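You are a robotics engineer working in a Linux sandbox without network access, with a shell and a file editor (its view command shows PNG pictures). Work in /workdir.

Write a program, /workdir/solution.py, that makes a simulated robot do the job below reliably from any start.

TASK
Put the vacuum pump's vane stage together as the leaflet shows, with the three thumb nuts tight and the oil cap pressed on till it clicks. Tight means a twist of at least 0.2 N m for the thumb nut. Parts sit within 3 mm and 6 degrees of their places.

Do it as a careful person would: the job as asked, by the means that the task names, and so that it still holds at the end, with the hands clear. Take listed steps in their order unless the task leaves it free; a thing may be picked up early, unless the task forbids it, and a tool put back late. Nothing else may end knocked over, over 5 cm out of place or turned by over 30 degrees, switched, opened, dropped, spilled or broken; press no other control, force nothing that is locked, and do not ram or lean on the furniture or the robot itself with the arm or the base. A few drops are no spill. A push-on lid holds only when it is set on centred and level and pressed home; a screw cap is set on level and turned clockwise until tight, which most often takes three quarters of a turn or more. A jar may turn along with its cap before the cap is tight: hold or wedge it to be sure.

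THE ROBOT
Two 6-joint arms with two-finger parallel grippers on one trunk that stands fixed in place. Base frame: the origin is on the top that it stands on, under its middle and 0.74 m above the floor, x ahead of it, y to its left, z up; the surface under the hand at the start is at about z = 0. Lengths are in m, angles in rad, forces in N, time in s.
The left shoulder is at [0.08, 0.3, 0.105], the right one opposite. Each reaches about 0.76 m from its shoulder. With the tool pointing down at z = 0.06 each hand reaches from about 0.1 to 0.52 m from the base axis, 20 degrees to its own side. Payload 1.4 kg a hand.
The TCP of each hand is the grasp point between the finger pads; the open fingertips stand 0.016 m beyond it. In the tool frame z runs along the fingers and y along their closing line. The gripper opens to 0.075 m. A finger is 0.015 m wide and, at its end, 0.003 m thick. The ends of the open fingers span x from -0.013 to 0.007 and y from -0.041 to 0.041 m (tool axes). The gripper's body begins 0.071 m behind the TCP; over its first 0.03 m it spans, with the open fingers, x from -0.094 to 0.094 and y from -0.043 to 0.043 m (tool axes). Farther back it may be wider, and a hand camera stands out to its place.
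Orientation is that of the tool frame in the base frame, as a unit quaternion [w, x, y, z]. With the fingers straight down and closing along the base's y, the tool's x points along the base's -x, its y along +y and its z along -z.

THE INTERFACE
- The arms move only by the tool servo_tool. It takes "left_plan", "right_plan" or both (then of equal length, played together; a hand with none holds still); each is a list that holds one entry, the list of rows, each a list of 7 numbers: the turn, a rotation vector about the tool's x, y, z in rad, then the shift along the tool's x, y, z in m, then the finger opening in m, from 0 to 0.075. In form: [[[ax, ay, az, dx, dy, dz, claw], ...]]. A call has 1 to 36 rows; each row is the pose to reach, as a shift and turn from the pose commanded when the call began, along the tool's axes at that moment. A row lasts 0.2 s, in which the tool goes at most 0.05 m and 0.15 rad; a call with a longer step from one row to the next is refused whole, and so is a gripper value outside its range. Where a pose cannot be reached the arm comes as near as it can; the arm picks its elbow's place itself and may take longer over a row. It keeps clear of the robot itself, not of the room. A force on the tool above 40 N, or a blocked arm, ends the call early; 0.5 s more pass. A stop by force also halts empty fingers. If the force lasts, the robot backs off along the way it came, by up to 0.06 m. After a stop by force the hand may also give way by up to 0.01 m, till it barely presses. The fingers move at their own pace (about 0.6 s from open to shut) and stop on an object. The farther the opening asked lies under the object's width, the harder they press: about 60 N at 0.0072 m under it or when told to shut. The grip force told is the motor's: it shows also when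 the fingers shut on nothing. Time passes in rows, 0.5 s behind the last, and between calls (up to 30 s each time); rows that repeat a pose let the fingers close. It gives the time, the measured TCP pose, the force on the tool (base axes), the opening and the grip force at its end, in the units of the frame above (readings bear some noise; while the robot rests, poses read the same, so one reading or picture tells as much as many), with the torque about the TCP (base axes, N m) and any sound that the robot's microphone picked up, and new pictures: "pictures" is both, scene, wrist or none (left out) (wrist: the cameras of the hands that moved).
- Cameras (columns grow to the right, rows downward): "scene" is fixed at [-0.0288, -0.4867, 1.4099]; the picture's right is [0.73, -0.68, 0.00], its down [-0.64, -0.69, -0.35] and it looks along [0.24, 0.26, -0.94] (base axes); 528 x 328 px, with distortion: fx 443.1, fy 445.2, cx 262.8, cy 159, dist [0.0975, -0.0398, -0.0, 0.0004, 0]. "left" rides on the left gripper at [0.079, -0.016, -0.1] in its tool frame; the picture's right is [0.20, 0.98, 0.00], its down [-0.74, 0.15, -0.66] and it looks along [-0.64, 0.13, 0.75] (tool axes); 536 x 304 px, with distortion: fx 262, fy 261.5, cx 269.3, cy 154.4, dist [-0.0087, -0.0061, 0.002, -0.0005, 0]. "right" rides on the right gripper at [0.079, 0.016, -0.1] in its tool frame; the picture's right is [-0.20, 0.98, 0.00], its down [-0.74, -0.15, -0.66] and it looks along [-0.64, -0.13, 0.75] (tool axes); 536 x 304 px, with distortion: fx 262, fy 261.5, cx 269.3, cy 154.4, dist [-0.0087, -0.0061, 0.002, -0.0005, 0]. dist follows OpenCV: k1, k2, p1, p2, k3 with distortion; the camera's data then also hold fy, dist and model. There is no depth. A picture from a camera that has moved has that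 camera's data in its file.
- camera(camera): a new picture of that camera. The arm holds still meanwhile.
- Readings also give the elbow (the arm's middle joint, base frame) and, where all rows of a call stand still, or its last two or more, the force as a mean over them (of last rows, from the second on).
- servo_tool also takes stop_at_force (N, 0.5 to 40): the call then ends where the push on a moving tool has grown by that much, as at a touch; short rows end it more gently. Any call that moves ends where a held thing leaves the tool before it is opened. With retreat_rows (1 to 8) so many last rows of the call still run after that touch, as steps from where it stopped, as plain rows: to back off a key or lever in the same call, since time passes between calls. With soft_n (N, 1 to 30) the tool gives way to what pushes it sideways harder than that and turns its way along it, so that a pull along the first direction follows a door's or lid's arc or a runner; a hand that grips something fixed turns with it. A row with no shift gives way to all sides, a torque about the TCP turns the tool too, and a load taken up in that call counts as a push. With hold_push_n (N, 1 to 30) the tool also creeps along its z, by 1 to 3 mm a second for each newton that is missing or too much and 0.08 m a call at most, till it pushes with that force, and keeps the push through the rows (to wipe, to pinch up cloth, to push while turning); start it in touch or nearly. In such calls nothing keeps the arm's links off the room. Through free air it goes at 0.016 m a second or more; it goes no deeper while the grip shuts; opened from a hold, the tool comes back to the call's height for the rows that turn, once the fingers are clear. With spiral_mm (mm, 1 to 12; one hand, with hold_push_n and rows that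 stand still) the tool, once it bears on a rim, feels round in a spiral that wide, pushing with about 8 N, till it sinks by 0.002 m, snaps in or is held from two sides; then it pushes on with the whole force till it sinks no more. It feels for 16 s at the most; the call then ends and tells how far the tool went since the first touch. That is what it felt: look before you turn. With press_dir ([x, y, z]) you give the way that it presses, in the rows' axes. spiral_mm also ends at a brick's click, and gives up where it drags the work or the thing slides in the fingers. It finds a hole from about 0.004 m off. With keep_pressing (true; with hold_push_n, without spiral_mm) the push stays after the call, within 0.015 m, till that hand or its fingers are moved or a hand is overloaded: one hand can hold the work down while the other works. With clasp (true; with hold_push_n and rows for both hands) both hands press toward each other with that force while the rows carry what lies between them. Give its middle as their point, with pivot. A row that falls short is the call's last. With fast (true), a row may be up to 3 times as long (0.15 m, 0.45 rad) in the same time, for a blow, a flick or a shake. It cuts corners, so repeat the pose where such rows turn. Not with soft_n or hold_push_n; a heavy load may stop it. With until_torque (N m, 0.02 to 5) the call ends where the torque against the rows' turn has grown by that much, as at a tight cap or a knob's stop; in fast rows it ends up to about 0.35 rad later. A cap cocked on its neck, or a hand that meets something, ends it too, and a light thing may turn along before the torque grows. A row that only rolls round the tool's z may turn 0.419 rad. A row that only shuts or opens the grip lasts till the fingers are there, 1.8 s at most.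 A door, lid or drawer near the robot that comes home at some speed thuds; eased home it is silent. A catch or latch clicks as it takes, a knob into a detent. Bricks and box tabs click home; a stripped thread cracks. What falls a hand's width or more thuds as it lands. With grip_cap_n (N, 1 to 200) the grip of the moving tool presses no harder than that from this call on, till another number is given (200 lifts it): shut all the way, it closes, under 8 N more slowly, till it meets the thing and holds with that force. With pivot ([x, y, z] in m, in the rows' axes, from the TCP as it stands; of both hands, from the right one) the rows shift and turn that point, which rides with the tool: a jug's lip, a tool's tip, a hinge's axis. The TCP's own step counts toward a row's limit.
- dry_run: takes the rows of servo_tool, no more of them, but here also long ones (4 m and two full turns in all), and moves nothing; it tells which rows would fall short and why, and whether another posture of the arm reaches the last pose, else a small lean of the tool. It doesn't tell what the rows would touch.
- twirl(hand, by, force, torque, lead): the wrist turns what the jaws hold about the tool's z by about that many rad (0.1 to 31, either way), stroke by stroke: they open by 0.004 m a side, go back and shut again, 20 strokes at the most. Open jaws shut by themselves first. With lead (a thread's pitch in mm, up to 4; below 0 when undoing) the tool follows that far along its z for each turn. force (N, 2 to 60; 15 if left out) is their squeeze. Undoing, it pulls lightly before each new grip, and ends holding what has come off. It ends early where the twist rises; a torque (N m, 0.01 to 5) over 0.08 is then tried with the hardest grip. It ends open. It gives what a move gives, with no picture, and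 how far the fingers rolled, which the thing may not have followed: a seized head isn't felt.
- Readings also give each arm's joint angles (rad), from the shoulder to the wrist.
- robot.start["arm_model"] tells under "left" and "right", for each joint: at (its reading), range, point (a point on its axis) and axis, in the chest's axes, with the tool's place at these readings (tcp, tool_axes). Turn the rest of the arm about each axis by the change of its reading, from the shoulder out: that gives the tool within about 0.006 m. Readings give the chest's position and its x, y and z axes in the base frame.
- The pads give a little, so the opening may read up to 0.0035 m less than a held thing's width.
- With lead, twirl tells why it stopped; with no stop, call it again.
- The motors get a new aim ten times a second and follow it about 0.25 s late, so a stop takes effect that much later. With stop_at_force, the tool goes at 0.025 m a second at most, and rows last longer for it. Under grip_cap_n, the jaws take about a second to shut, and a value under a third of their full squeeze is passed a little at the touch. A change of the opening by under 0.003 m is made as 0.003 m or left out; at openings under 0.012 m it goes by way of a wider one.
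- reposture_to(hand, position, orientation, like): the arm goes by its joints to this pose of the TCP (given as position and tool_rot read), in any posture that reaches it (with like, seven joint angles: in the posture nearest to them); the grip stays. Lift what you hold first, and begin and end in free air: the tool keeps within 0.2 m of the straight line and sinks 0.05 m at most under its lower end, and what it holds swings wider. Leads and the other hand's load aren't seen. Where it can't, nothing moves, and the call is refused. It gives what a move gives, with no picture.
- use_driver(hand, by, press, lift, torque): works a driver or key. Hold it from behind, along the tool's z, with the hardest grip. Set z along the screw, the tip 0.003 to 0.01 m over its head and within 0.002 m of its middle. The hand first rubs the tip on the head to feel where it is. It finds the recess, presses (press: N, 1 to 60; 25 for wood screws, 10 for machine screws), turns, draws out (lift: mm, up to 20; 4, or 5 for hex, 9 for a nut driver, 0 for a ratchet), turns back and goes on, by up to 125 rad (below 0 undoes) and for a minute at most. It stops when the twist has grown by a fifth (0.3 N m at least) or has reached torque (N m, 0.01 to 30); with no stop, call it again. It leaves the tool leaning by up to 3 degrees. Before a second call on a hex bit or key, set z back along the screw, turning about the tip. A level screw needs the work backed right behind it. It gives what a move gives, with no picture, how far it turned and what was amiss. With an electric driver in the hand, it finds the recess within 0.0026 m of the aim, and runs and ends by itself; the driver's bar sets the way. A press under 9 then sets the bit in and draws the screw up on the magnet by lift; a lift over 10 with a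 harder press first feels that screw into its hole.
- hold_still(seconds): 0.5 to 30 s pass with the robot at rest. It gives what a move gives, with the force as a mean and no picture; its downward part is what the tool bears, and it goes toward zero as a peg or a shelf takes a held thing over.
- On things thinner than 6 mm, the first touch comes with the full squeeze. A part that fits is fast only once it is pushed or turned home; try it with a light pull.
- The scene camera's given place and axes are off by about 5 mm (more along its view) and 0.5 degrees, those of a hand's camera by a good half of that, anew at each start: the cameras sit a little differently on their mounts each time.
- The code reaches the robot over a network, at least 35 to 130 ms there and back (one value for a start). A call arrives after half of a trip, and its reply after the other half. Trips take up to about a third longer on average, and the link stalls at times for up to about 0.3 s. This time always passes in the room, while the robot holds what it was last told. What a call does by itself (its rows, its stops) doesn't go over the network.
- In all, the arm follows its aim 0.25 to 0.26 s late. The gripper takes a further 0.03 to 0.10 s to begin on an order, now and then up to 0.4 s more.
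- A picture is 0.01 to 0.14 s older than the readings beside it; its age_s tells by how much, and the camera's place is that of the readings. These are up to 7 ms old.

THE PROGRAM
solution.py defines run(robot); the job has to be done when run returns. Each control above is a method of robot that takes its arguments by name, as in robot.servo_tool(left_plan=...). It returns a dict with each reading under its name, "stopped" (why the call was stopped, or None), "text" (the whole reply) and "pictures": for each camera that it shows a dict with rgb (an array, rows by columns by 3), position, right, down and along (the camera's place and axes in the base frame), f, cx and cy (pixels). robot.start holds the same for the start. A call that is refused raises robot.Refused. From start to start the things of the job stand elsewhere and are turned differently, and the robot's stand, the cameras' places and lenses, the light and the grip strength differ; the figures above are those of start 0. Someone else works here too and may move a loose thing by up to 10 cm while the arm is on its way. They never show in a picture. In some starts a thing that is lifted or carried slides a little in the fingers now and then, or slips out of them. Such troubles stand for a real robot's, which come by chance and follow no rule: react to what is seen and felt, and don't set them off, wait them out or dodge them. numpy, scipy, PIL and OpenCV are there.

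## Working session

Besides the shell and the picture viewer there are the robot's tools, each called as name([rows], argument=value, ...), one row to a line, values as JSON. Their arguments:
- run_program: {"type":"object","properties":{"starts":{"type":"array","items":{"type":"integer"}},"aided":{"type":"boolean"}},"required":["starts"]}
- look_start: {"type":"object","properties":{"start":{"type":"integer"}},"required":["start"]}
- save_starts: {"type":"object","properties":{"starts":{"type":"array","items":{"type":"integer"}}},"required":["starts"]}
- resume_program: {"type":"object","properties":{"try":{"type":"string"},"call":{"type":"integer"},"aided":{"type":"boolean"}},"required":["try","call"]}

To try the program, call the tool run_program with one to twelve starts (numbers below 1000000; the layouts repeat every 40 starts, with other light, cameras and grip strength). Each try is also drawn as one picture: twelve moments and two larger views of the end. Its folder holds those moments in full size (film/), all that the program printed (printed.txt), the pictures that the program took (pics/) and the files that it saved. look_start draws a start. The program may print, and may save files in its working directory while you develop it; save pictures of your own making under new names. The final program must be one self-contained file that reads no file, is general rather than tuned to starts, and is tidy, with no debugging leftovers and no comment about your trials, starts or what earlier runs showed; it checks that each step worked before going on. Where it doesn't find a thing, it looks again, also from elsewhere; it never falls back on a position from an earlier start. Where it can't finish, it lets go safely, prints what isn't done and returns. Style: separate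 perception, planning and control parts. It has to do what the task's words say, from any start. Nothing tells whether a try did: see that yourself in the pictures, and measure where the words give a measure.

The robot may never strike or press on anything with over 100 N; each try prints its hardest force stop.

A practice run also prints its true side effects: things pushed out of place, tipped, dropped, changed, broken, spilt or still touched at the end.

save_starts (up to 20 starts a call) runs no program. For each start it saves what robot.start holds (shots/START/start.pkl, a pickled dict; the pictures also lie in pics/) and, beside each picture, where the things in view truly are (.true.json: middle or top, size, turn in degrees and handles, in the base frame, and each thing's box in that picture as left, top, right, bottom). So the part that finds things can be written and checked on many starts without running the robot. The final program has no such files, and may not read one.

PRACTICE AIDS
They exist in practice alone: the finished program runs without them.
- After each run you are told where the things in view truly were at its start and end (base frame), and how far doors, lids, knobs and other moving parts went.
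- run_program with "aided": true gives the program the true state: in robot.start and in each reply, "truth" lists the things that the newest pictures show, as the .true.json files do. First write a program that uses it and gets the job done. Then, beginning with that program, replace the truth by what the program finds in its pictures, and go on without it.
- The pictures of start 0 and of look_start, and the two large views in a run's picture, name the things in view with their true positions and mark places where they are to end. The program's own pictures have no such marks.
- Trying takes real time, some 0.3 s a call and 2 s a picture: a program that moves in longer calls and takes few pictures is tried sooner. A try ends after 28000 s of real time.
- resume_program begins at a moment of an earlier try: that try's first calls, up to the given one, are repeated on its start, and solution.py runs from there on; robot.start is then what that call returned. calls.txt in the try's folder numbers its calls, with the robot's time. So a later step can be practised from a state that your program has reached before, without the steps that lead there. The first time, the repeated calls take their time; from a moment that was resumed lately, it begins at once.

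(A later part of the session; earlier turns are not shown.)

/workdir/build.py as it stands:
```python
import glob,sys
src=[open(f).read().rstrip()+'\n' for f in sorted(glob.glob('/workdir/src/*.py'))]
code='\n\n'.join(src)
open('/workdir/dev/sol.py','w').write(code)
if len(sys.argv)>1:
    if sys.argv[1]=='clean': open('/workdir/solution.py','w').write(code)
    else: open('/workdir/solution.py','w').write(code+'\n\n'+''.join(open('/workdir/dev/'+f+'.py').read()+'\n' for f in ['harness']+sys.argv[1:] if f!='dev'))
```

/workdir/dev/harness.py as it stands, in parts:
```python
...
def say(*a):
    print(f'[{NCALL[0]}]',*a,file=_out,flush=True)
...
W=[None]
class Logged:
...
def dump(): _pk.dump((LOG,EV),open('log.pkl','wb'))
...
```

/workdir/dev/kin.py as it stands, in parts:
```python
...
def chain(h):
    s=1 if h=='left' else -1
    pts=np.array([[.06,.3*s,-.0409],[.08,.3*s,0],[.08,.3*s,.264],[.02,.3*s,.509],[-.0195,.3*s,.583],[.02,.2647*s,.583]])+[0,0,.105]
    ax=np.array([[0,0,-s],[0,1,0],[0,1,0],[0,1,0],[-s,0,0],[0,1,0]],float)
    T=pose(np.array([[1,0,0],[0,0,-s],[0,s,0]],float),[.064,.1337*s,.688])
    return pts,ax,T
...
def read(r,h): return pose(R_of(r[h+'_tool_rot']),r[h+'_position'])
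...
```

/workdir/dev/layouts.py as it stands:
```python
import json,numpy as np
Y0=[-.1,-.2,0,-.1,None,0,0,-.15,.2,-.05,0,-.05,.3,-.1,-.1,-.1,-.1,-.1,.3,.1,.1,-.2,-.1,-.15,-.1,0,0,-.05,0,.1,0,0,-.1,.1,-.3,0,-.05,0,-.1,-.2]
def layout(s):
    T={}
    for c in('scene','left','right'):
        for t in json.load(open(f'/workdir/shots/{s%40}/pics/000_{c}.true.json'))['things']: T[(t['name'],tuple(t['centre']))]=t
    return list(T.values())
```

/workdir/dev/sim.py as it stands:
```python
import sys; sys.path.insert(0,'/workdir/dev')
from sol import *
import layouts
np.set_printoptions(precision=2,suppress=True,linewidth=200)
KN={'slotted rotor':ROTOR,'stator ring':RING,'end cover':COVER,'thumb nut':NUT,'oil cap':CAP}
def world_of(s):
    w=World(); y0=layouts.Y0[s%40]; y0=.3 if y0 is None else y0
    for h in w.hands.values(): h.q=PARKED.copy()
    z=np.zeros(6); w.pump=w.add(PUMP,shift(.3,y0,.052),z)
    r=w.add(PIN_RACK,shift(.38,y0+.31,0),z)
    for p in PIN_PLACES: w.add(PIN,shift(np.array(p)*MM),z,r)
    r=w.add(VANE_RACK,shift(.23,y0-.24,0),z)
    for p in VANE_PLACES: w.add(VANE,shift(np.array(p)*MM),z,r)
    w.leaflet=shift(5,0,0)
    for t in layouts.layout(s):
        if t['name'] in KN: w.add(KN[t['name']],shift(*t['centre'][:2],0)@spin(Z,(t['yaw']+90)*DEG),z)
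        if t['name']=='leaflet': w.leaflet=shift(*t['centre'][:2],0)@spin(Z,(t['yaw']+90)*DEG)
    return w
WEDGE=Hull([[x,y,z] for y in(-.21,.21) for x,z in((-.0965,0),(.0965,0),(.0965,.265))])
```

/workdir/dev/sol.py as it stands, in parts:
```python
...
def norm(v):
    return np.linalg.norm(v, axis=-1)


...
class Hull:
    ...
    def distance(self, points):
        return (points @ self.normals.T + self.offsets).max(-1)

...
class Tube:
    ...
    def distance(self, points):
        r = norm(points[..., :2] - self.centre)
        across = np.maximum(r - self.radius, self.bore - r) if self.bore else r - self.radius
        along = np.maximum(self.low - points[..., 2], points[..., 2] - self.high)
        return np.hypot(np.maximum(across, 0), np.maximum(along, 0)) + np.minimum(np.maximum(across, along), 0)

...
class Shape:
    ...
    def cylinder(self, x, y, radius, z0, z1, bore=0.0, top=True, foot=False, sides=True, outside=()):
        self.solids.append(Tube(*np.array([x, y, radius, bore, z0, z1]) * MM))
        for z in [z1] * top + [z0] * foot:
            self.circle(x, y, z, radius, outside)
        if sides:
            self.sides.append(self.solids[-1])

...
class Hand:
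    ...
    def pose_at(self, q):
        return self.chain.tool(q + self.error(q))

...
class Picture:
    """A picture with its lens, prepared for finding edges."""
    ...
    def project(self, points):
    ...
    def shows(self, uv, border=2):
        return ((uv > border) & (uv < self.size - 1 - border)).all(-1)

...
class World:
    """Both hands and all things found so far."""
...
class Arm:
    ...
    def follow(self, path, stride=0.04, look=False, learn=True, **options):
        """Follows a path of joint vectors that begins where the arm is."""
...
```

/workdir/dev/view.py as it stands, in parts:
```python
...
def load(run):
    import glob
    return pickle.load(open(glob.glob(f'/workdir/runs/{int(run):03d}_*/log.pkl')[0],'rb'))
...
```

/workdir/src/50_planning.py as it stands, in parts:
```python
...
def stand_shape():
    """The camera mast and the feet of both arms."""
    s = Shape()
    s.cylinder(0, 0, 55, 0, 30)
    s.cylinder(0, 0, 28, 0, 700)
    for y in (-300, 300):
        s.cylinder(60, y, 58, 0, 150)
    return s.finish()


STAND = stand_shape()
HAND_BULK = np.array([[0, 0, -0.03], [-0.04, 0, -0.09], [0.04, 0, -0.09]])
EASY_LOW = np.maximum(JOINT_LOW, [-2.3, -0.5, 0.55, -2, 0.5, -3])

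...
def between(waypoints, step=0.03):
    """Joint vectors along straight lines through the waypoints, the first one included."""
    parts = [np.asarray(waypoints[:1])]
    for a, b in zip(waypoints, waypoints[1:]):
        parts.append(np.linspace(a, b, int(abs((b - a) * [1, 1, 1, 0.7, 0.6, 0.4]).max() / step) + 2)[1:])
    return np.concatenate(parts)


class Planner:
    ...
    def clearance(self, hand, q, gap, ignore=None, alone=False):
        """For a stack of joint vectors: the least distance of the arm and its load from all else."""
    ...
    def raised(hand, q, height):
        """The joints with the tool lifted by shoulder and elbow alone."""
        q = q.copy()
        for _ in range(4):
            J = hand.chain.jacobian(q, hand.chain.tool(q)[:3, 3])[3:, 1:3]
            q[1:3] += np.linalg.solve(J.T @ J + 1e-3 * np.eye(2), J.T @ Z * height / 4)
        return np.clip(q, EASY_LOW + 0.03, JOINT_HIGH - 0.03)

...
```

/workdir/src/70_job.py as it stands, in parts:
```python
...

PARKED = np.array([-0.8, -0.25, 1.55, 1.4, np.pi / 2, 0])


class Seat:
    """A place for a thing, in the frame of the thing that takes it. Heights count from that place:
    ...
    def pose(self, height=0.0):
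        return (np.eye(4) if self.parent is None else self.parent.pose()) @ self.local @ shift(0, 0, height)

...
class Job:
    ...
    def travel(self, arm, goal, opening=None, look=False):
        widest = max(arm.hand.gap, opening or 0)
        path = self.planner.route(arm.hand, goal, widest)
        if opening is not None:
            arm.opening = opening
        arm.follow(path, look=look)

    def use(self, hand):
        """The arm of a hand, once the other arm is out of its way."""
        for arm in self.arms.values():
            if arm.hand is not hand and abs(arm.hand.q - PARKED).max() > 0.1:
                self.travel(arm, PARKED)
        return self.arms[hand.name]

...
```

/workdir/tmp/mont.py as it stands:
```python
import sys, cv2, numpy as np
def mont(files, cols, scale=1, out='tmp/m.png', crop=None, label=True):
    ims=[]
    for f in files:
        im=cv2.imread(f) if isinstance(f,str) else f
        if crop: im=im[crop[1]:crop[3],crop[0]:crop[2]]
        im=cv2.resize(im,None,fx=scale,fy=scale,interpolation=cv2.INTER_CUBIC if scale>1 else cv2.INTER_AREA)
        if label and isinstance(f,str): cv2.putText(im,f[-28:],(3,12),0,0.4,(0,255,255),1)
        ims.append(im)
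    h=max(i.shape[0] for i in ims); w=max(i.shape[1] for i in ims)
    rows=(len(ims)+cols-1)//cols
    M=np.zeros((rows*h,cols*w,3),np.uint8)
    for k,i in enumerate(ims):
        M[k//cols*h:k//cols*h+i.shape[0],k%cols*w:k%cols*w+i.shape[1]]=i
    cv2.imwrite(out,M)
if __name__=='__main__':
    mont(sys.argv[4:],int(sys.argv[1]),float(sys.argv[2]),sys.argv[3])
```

View /workdir/tmp/a.png

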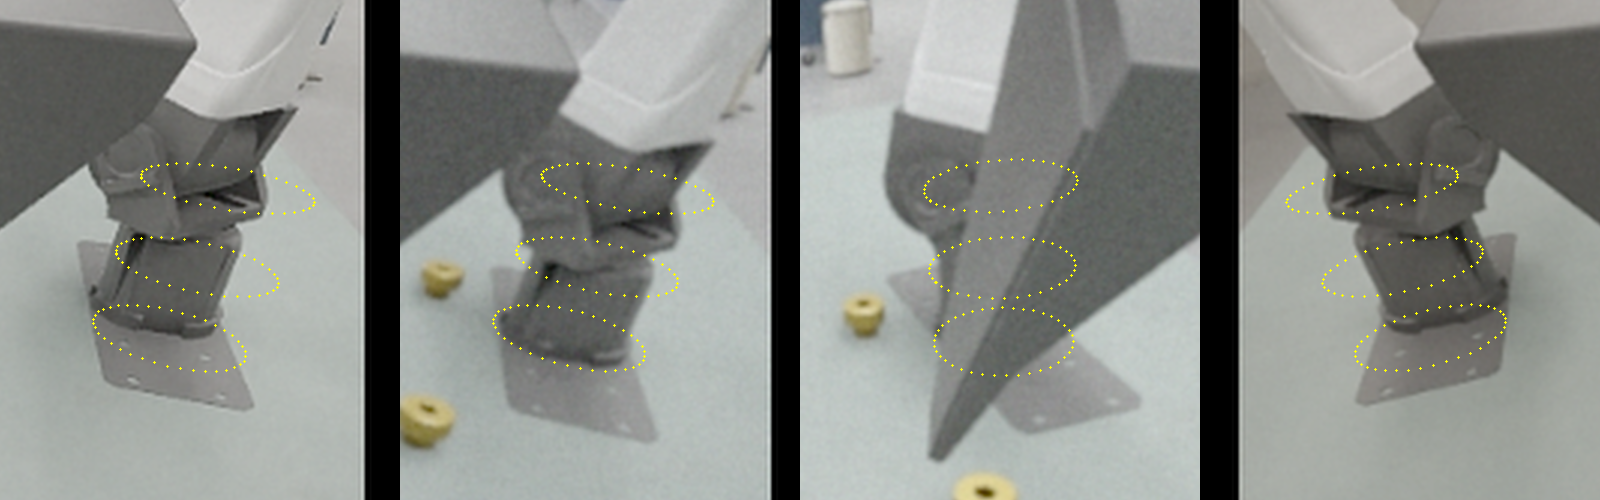

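```bash
cd /workdir && python - <<'E'
p='src/50_planning.py'; s=open(p).read()
s=s.replace('''        s.cylinder(60, y, 58, 0, 150)
''','''        s.cylinder(60, y, 44, 0, 60)
        s.cylinder(60, y, 58, 60, 150)
''')
s+='''

class Lookout:
    """Chooses from where to look for things: high postures in which the camera looks nearly straight down."""

    def __init__(self, world, planner):
        self.world, self.planner = world, planner
        cells = np.mgrid[0:0.7:0.025, -0.8:0.81:0.025, 0.02:0.03].reshape(3, -1).T
        reach = np.min([norm(cells - hand.chain.base) for hand in world.hands.values()], axis=0)
        self.cells = cells[(reach < 0.68) & (STAND.distance(cells) > 0.02)]
        hand = world.hands["left"]
        q = planner.random.uniform([-1.9, -0.4, 1.0, 0.9, 0.7, -1.95], [0.9, 0.4, 2.0, 1.45, 2.4, 1.95], (30000, 6))
        tool = hand.chain.tool(q)
        self.postures = q[(abs(tool[:, 2, 3] - 0.32) < 0.05) & (tool[:, 1, 3] > 0.02)
                          & ((tool @ hand.camera.local)[:, 2, 2] < -0.85)][:400]

    def coverage(self, hand, q):
        """For each posture, how well its picture shows each cell, from 0 to 1."""
        cameras = hand.pose_at(q) @ hand.camera.local
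        rays = self.cells - cameras[:, None, :3, 3]
        seen = rays @ cameras[:, :3, :3]
        clear = hand.lens.shows(hand.lens.project(seen), 25) & (seen[..., 2] > 0.5 * norm(seen))
        clear &= (seen[..., 1] < 0.1 * seen[..., 2]) | (abs(seen[..., 0]) > 1.5 * seen[..., 1])
        return clear * np.clip((0.68 - norm(rays)) / 0.16, 0, 1)

    def next_view(self, wanted):
        """The hand and posture that show most of the wanted cells for the least travel."""
        options = []
        for hand in self.world.hands.values():
            gain = self.coverage(hand, self.postures) @ wanted / (1 + 0.06 * abs(self.postures - hand.q).max(1))
            gain *= self.planner.clearance(hand, self.postures, 0.0, alone=True) > 0.04
            options.append((gain.max() * (1.0 if abs(hand.q - PARKED).max() > 0.1 else 0.7), hand, self.postures[gain.argmax()]))
        return max(options, key=lambda option: option[0])[1:]
'''
s=s.replace('''STAND = stand_shape()
''','''STAND = stand_shape()
PARKED = np.array([-0.8, -0.25, 1.55, 1.4, np.pi / 2, 0])
''')
open(p,'w').write(s)
p='src/70_job.py'; s=open(p).read()
s=s.replace('''PARKED = np.array([-0.8, -0.25, 1.55, 1.4, np.pi / 2, 0])


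''','')
open(p,'w').write(s)
E
cat > dev/e2.py <<'E'
def run(robot):
    robot=Logged(robot); job=Job(robot); w=W[0]=job.world
    try:
        for arm in job.arms.values():
            arm.hand.lens=Picture(robot.start['pictures'][arm.name],48)
            up=job.planner.raised(arm.hand,arm.hand.q,.1)
            arm.follow(between([arm.hand.q,up,PARKED]),look=True)
        robot.camera(camera='scene')
        L=Lookout(w,job.planner); wanted=np.exp(-.5*(norm((L.cells[:,:2]-[.28,0])/[.3,.6]))**2); say(len(L.postures),wanted.sum())
        for k in range(9):
            h,q=L.next_view(wanted); arm=job.use(h); job.travel(arm,q,0.,look=True); wanted*=1-.85*L.coverage(h,h.q[None])[0]; say(h.name,q,wanted.sum())
    except Exception: say(_tb.format_exc()); print(_tb.format_exc())
    dump()
E
python build.py e2; python - <<'E'
import sys,pickle,time; sys.path.insert(0,'dev')
from sim import *
w=World(); pl=Planner(w); d=pickle.load(open('shots/5/start.pkl','rb'))
for h in w.hands.values(): h.q=PARKED; h.lens=Picture(d['pictures'][h.name],48)
t=time.time(); L=Lookout(w,pl); wanted=np.exp(-.5*(norm((L.cells[:,:2]-[.28,0])/[.3,.6]))**2); print(len(L.postures),wanted.sum(),time.time()-t)
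for k in range(9):
    h,q=L.next_view(wanted)
    for o in w.hands.values(): o.q=PARKED
    h.q=q; wanted*=1-.85*L.coverage(h,h.q[None])[0]; print(h.name,q,h.camera.pose()[:3,2:].T.ravel(),wanted.sum().round(),round(time.time()-t,1))
E
```

```text
387 1063.4152299161872 0.060662031173706055
left [ 0.05 -0.38  1.67  1.41  0.78  1.92] [ 0.08 -0.15 -0.99  0.26  0.16  0.46] 836.0 0.3
left [-1.   -0.28  1.71  1.38  0.98  1.86] [-0.04  0.05 -1.    0.31  0.44  0.41] 669.0 0.5
right [-0.97 -0.24  1.61  1.32  0.76  1.93] [ 0.18  0.02 -0.98  0.31 -0.44  0.46] 497.0 0.8
right [-1.08 -0.17  1.39  1.41  1.47  1.87] [-0.38 -0.34 -0.86  0.3  -0.5   0.42] 395.0 1.1
right [ 0.17 -0.05  1.43  1.42  1.01  1.81] [ 0.06 -0.09 -0.99  0.33 -0.12  0.42] 338.0 1.3
left [-1.5  -0.31  1.6   1.42  1.34  1.83] [-0.39  0.12 -0.91  0.2   0.54  0.4 ] 258.0 1.5
left [-0.53 -0.4   1.85  1.39  0.87  1.63] [ 0.11  0.07 -0.99  0.29  0.28  0.4 ] 196.0 1.7
right [-0.78 -0.28  1.61  1.41  1.11  1.74] [-0.04 -0.26 -0.97  0.32 -0.37  0.42] 156.0 1.9
right [-1.86 -0.33  1.66  1.42  1.06  1.33] [-0.31 -0.32 -0.89  0.15 -0.51  0.4 ] 130.0 2.2
```

run_program(starts=[1,6,9,14,18,23,27,34], aided=true)

```text
start 1: the program ran to its end; ended at 77 s after 29 calls; force stops 0; side effects: none; picture: runs/015_start1/film.png
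truly, at the start (base frame, m): dowel pin middle [0.38, 0.132, 0.021], turned -90.0 degrees; slotted rotor middle [0.568, -0.001, 0.014], turned -143.0 degrees; stator ring middle [0.266, 0.148, 0.014], turned -156.0 degrees; vane middle [0.23, -0.383, 0.018], turned 0.0 degrees; vane middle [0.23, -0.421, 0.018], turned 0.0 degrees; vane middle [0.23, -0.459, 0.018], turned 0.0 degrees; vane middle [0.23, -0.497, 0.018], turned 0.0 degrees; end cover middle [0.342, -0.426, 0.016], turned 174.0 degrees; thumb nut middle [0.092, -0.459, 0.011], turned 121.0 degrees; thumb nut middle [0.192, -0.133, 0.011], turned -104.0 degrees; thumb nut middle [0.36, -0.008, 0.011], turned 19.0 degrees; oil cap middle [0.297, -0.055, 0.008], turned 24.0 degrees; oil can middle [0.66, 0.3, 0.093], turned -75.0 degrees
truly, at the end (base frame, m): slotted rotor middle [0.568, -0.001, 0.014], turned -143.0 degrees; stator ring middle [0.266, 0.148, 0.014], turned -156.0 degrees; vane middle [0.23, -0.383, 0.018], turned 0.0 degrees; vane middle [0.23, -0.421, 0.018], turned 0.0 degrees; vane middle [0.23, -0.459, 0.018], turned 0.0 degrees; vane middle [0.23, -0.497, 0.018], turned 0.0 degrees; end cover middle [0.342, -0.426, 0.016], turned 174.0 degrees; thumb nut middle [0.192, -0.133, 0.011], turned -104.0 degrees; thumb nut middle [0.36, -0.008, 0.011], turned 19.0 degrees; oil cap middle [0.297, -0.055, 0.008], turned 24.0 degrees; leaflet middle [0.58, -0.357, 0.133], turned -101.0 degrees

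start 6: the program ran to its end; ended at 74 s after 27 calls; force stops 0; side effects: none; picture: runs/015_start6/film.png
truly, at the start (base frame, m): dowel pin middle [0.38, 0.332, 0.021], turned -90.0 degrees; dowel pin middle [0.38, 0.288, 0.021], turned -90.0 degrees; slotted rotor middle [0.263, 0.456, 0.014], turned 41.0 degrees; stator ring middle [0.258, 0.258, 0.014], turned 65.0 degrees; vane middle [0.23, -0.183, 0.018], turned 0.0 degrees; vane middle [0.23, -0.221, 0.018], turned 0.0 degrees; vane middle [0.23, -0.259, 0.018], turned 0.0 degrees; vane middle [0.23, -0.297, 0.018], turned 0.0 degrees; end cover middle [0.37, -0.274, 0.016], turned 170.0 degrees; thumb nut middle [0.337, -0.135, 0.011], turned -29.0 degrees; thumb nut middle [0.116, -0.095, 0.011], turned 81.0 degrees; thumb nut middle [0.331, -0.39, 0.011], turned -6.0 degrees; oil cap middle [0.431, 0.019, 0.008], turned 156.0 degrees; leaflet middle [0.59, -0.207, 0.133], turned -89.0 degrees; oil can middle [0.66, 0.5, 0.093], turned -75.0 degrees; parts bin middle [0.62, -0.58, 0.063], turned -92.0 degrees
truly, at the end (base frame, m): slotted rotor middle [0.263, 0.456, 0.014], turned 41.0 degrees; stator ring middle [0.258, 0.258, 0.014], turned 65.0 degrees; vane middle [0.23, -0.183, 0.018], turned 0.0 degrees; vane middle [0.23, -0.221, 0.018], turned 0.0 degrees; vane middle [0.23, -0.259, 0.018], turned 0.0 degrees; vane middle [0.23, -0.297, 0.018], turned 0.0 degrees; end cover middle [0.37, -0.274, 0.016], turned 170.0 degrees; thumb nut middle [0.337, -0.135, 0.011], turned -29.0 degrees; thumb nut middle [0.116, -0.095, 0.011], turned 81.0 degrees; thumb nut middle [0.331, -0.39, 0.011], turned -6.0 degrees; oil cap middle [0.431, 0.019, 0.008], turned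 156.0 degrees

start 9: the program ran to its end; ended at 76 s after 29 calls; force stops 0; side effects: none; picture: runs/015_start9/film.png
truly, at the start (base frame, m): dowel pin middle [0.38, 0.282, 0.021], turned -90.0 degrees; dowel pin middle [0.38, 0.238, 0.021], turned -90.0 degrees; slotted rotor middle [0.573, 0.072, 0.014], turned -8.0 degrees; stator ring middle [0.462, 0.038, 0.014], turned 61.0 degrees; vane middle [0.23, -0.233, 0.018], turned 0.0 degrees; vane middle [0.23, -0.271, 0.018], turned 0.0 degrees; vane middle [0.23, -0.309, 0.018], turned 0.0 degrees; vane middle [0.23, -0.347, 0.018], turned 0.0 degrees; end cover middle [0.121, -0.105, 0.016], turned -12.0 degrees; thumb nut middle [0.148, 0.077, 0.011], turned -178.0 degrees; thumb nut middle [0.284, -0.281, 0.011], turned 161.0 degrees; thumb nut middle [0.425, -0.217, 0.011], turned -27.0 degrees; oil cap middle [0.416, -0.123, 0.008], turned 152.0 degrees; leaflet middle [0.56, -0.275, 0.133], turned -91.0 degrees; oil can middle [0.66, 0.45, 0.093], turned -75.0 degrees; parts bin middle [0.62, -0.63, 0.063], turned -92.0 degrees
truly, at the end (base frame, m): slotted rotor middle [0.573, 0.072, 0.014], turned -8.0 degrees; stator ring middle [0.462, 0.038, 0.014], turned 61.0 degrees; vane middle [0.23, -0.233, 0.018], turned 0.0 degrees; vane middle [0.23, -0.271, 0.018], turned 0.0 degrees; vane middle [0.23, -0.309, 0.018], turned 0.0 degrees; vane middle [0.23, -0.347, 0.018], turned 0.0 degrees; end cover middle [0.121, -0.105, 0.016], turned -12.0 degrees; thumb nut middle [0.148, 0.077, 0.011], turned -178.0 degrees; thumb nut middle [0.284, -0.281, 0.011], turned 161.0 degrees; thumb nut middle [0.425, -0.217, 0.011], turned -27.0 degrees; oil cap middle [0.416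, -0.123, 0.008], turned 152.0 degrees; leaflet middle [0.56, -0.275, 0.133], turned -91.0 degrees

start 14: the program ran to its end; ended at 69 s after 27 calls; force stops 0; side effects: none; picture: runs/015_start14/film.png
truly, at the start (base frame, m): dowel pin middle [0.38, 0.232, 0.021], turned -90.0 degrees; dowel pin middle [0.38, 0.188, 0.021], turned -90.0 degrees; slotted rotor middle [0.147, 0.158, 0.014], turned -163.0 degrees; stator ring middle [0.529, 0.067, 0.014], turned 117.0 degrees; vane middle [0.23, -0.283, 0.018], turned 0.0 degrees; vane middle [0.23, -0.321, 0.018], turned 0.0 degrees; end cover middle [0.415, -0.513, 0.016], turned -80.0 degrees; thumb nut middle [0.388, 0.044, 0.011], turned 45.0 degrees; thumb nut middle [0.408, -0.107, 0.011], turned 59.0 degrees; thumb nut middle [0.429, -0.18, 0.011], turned 179.0 degrees; oil cap middle [0.284, 0.021, 0.008], turned 123.0 degrees; leaflet middle [0.611, -0.371, 0.133], turned -90.0 degrees; oil can middle [0.66, 0.4, 0.093], turned -75.0 degrees
truly, at the end (base frame, m): slotted rotor middle [0.147, 0.158, 0.014], turned -163.0 degrees; stator ring middle [0.529, 0.067, 0.014], turned 117.0 degrees; vane middle [0.23, -0.283, 0.018], turned 0.0 degrees; vane middle [0.23, -0.321, 0.018], turned 0.0 degrees; vane middle [0.23, -0.359, 0.018], turned 0.0 degrees; vane middle [0.23, -0.397, 0.018], turned 0.0 degrees; end cover middle [0.415, -0.513, 0.016], turned -80.0 degrees; thumb nut middle [0.388, 0.044, 0.011], turned 45.0 degrees; thumb nut middle [0.408, -0.107, 0.011], turned 59.0 degrees; thumb nut middle [0.429, -0.18, 0.011], turned 179.0 degrees; oil cap middle [0.284, 0.021, 0.008], turned 123.0 degrees; leaflet middle [0.611, -0.371, 0.133], turned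 -90.0 degrees

start 18: the program ran to its end; ended at 77 s after 29 calls; force stops 0; side effects: none; picture: runs/015_start18/film.png
truly, at the start (base frame, m): dowel pin middle [0.38, 0.632, 0.021], turned -90.0 degrees; dowel pin middle [0.38, 0.588, 0.021], turned -90.0 degrees; slotted rotor middle [0.181, 0.615, 0.014], turned 12.0 degrees; stator ring middle [0.346, 0.479, 0.014], turned 1.0 degrees; end cover middle [0.329, -0.069, 0.016], turned -74.0 degrees; thumb nut middle [0.073, 0.155, 0.011], turned -8.0 degrees; thumb nut middle [0.17, 0.39, 0.011], turned 137.0 degrees; thumb nut middle [0.06, 0.072, 0.011], turned -27.0 degrees; oil cap middle [0.466, 0.517, 0.008], turned -159.0 degrees; parts bin middle [0.62, -0.28, 0.063], turned -92.0 degrees; leaflet middle [0.602, 0.061, 0.133], turned -86.0 degrees
truly, at the end (base frame, m): slotted rotor middle [0.181, 0.615, 0.014], turned 12.0 degrees; stator ring middle [0.346, 0.479, 0.014], turned 1.0 degrees; end cover middle [0.329, -0.069, 0.016], turned -74.0 degrees; thumb nut middle [0.073, 0.155, 0.011], turned -8.0 degrees; thumb nut middle [0.17, 0.39, 0.011], turned 137.0 degrees; thumb nut middle [0.06, 0.072, 0.011], turned -27.0 degrees; oil cap middle [0.466, 0.517, 0.008], turned -159.0 degrees; parts bin middle [0.62, -0.28, 0.063], turned -92.0 degrees

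start 23: the program ran to its end; ended at 73 s after 27 calls; force stops 0; side effects: none; picture: runs/015_start23/film.png
truly, at the start (base frame, m): dowel pin middle [0.38, 0.182, 0.021], turned -90.0 degrees; slotted rotor middle [0.224, 0.177, 0.014], turned -79.0 degrees; stator ring middle [0.403, 0.024, 0.014], turned -9.0 degrees; vane middle [0.23, -0.333, 0.018], turned 0.0 degrees; vane middle [0.23, -0.371, 0.018], turned 0.0 degrees; vane middle [0.23, -0.409, 0.018], turned 0.0 degrees; vane middle [0.23, -0.447, 0.018], turned 0.0 degrees; end cover middle [0.406, -0.317, 0.016], turned -75.0 degrees; thumb nut middle [0.14, -0.149, 0.011], turned 159.0 degrees; thumb nut middle [0.131, -0.331, 0.011], turned 91.0 degrees; thumb nut middle [0.378, -0.146, 0.011], turned 47.0 degrees; oil cap middle [0.186, -0.01, 0.008], turned -86.0 degrees; oil can middle [0.66, 0.35, 0.093], turned -75.0 degrees; leaflet middle [0.605, -0.326, 0.133], turned -95.0 degrees
truly, at the end (base frame, m): slotted rotor middle [0.224, 0.177, 0.014], turned -79.0 degrees; stator ring middle [0.403, 0.024, 0.014], turned -9.0 degrees; vane middle [0.23, -0.333, 0.018], turned 0.0 degrees; vane middle [0.23, -0.371, 0.018], turned 0.0 degrees; vane middle [0.23, -0.409, 0.018], turned 0.0 degrees; vane middle [0.23, -0.447, 0.018], turned 0.0 degrees; end cover middle [0.406, -0.317, 0.016], turned -75.0 degrees; thumb nut middle [0.14, -0.149, 0.011], turned 159.0 degrees; thumb nut middle [0.131, -0.331, 0.011], turned 91.0 degrees; thumb nut middle [0.378, -0.146, 0.011], turned 47.0 degrees; oil cap middle [0.186, -0.01, 0.008], turned -86.0 degrees; leaflet middle [0.605, -0.326, 0.133], turned -95.0 degrees; oil can middle [0.66, 0.35, 0.093],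 turned -75.0 degrees

start 27: the program ran to its end; ended at 78 s after 29 calls; force stops 0; side effects: none; picture: runs/015_start27/film.png
truly, at the start (base frame, m): dowel pin middle [0.38, 0.282, 0.021], turned -90.0 degrees; dowel pin middle [0.38, 0.238, 0.021], turned -90.0 degrees; slotted rotor middle [0.225, 0.122, 0.014], turned 2.0 degrees; stator ring middle [0.256, 0.365, 0.014], turned -132.0 degrees; vane middle [0.23, -0.233, 0.018], turned 0.0 degrees; vane middle [0.23, -0.271, 0.018], turned 0.0 degrees; vane middle [0.23, -0.309, 0.018], turned 0.0 degrees; vane middle [0.23, -0.347, 0.018], turned 0.0 degrees; end cover middle [0.353, -0.426, 0.016], turned -129.0 degrees; thumb nut middle [0.133, 0.025, 0.011], turned -90.0 degrees; thumb nut middle [0.353, -0.187, 0.011], turned -138.0 degrees; thumb nut middle [0.547, -0.01, 0.011], turned -34.0 degrees; oil cap middle [0.152, 0.238, 0.008], turned -85.0 degrees; leaflet middle [0.593, -0.31, 0.133], turned -77.0 degrees; oil can middle [0.66, 0.45, 0.093], turned -75.0 degrees; parts bin middle [0.62, -0.63, 0.063], turned -92.0 degrees
truly, at the end (base frame, m): slotted rotor middle [0.225, 0.122, 0.014], turned 2.0 degrees; stator ring middle [0.256, 0.365, 0.014], turned -132.0 degrees; vane middle [0.23, -0.233, 0.018], turned 0.0 degrees; vane middle [0.23, -0.271, 0.018], turned 0.0 degrees; vane middle [0.23, -0.309, 0.018], turned 0.0 degrees; vane middle [0.23, -0.347, 0.018], turned 0.0 degrees; end cover middle [0.353, -0.426, 0.016], turned -129.0 degrees; thumb nut middle [0.353, -0.187, 0.011], turned -138.0 degrees; leaflet middle [0.593, -0.31, 0.133], turned -77.0 degrees

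start 34: the program ran to its end; ended at 63 s after 26 calls; force stops 0; side effects: none; picture: runs/015_start34/film.png
truly, at the start (base frame, m): slotted rotor middle [0.103, -0.163, 0.014], turned -80.0 degrees; stator ring middle [0.341, -0.096, 0.014], turned 63.0 degrees; vane middle [0.23, -0.483, 0.018], turned 0.0 degrees; vane middle [0.23, -0.521, 0.018], turned 0.0 degrees; vane middle [0.23, -0.559, 0.018], turned 0.0 degrees; vane middle [0.23, -0.597, 0.018], turned 0.0 degrees; end cover middle [0.343, -0.498, 0.016], turned 132.0 degrees; thumb nut middle [0.064, -0.478, 0.011], turned -69.0 degrees; thumb nut middle [0.147, -0.28, 0.011], turned 28.0 degrees; oil cap middle [0.433, -0.252, 0.008], turned 34.0 degrees; leaflet middle [0.583, -0.426, 0.133], turned -84.0 degrees; oil can middle [0.66, 0.2, 0.093], turned -75.0 degrees
truly, at the end (base frame, m): dowel pin middle [0.38, 0.032, 0.021], turned -90.0 degrees; dowel pin middle [0.38, -0.012, 0.021], turned -90.0 degrees; slotted rotor middle [0.103, -0.163, 0.014], turned -80.0 degrees; stator ring middle [0.341, -0.096, 0.014], turned 63.0 degrees; vane middle [0.23, -0.521, 0.018], turned 0.0 degrees; vane middle [0.23, -0.559, 0.018], turned 0.0 degrees; vane middle [0.23, -0.597, 0.018], turned 0.0 degrees; end cover middle [0.343, -0.498, 0.016], turned 132.0 degrees; thumb nut middle [0.198, -0.34, 0.011], turned 113.0 degrees; thumb nut middle [0.064, -0.478, 0.011], turned -69.0 degrees; thumb nut middle [0.147, -0.28, 0.011], turned 28.0 degrees; oil cap middle [0.433, -0.252, 0.008], turned 34.0 degrees; leaflet middle [0.583, -0.426, 0.133], turned -84.0 degrees
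```

```bash
cd /workdir; python - <<'E'
import sys,pickle; sys.path.insert(0,'dev')
from view import *
LOG,EV=pickle.load(open('runs/015_start27/log.pkl','rb'))
ims=[]
for n,(name,k,r) in enumerate(LOG[1:]):
    for c,p in (r.get('pictures') or {}).items():
        im=p['rgb'][::-1,::-1,::-1].copy() if c!='scene' else p['rgb'][:304,:,::-1].copy()
        cv2.putText(im,f'{n+1} {c}',(4,16),0,.55,(255,0,255),2); ims.append(im)
mont(ims[2:11],3,1,'tmp/a.png')
E
```

```text
(no output)
```

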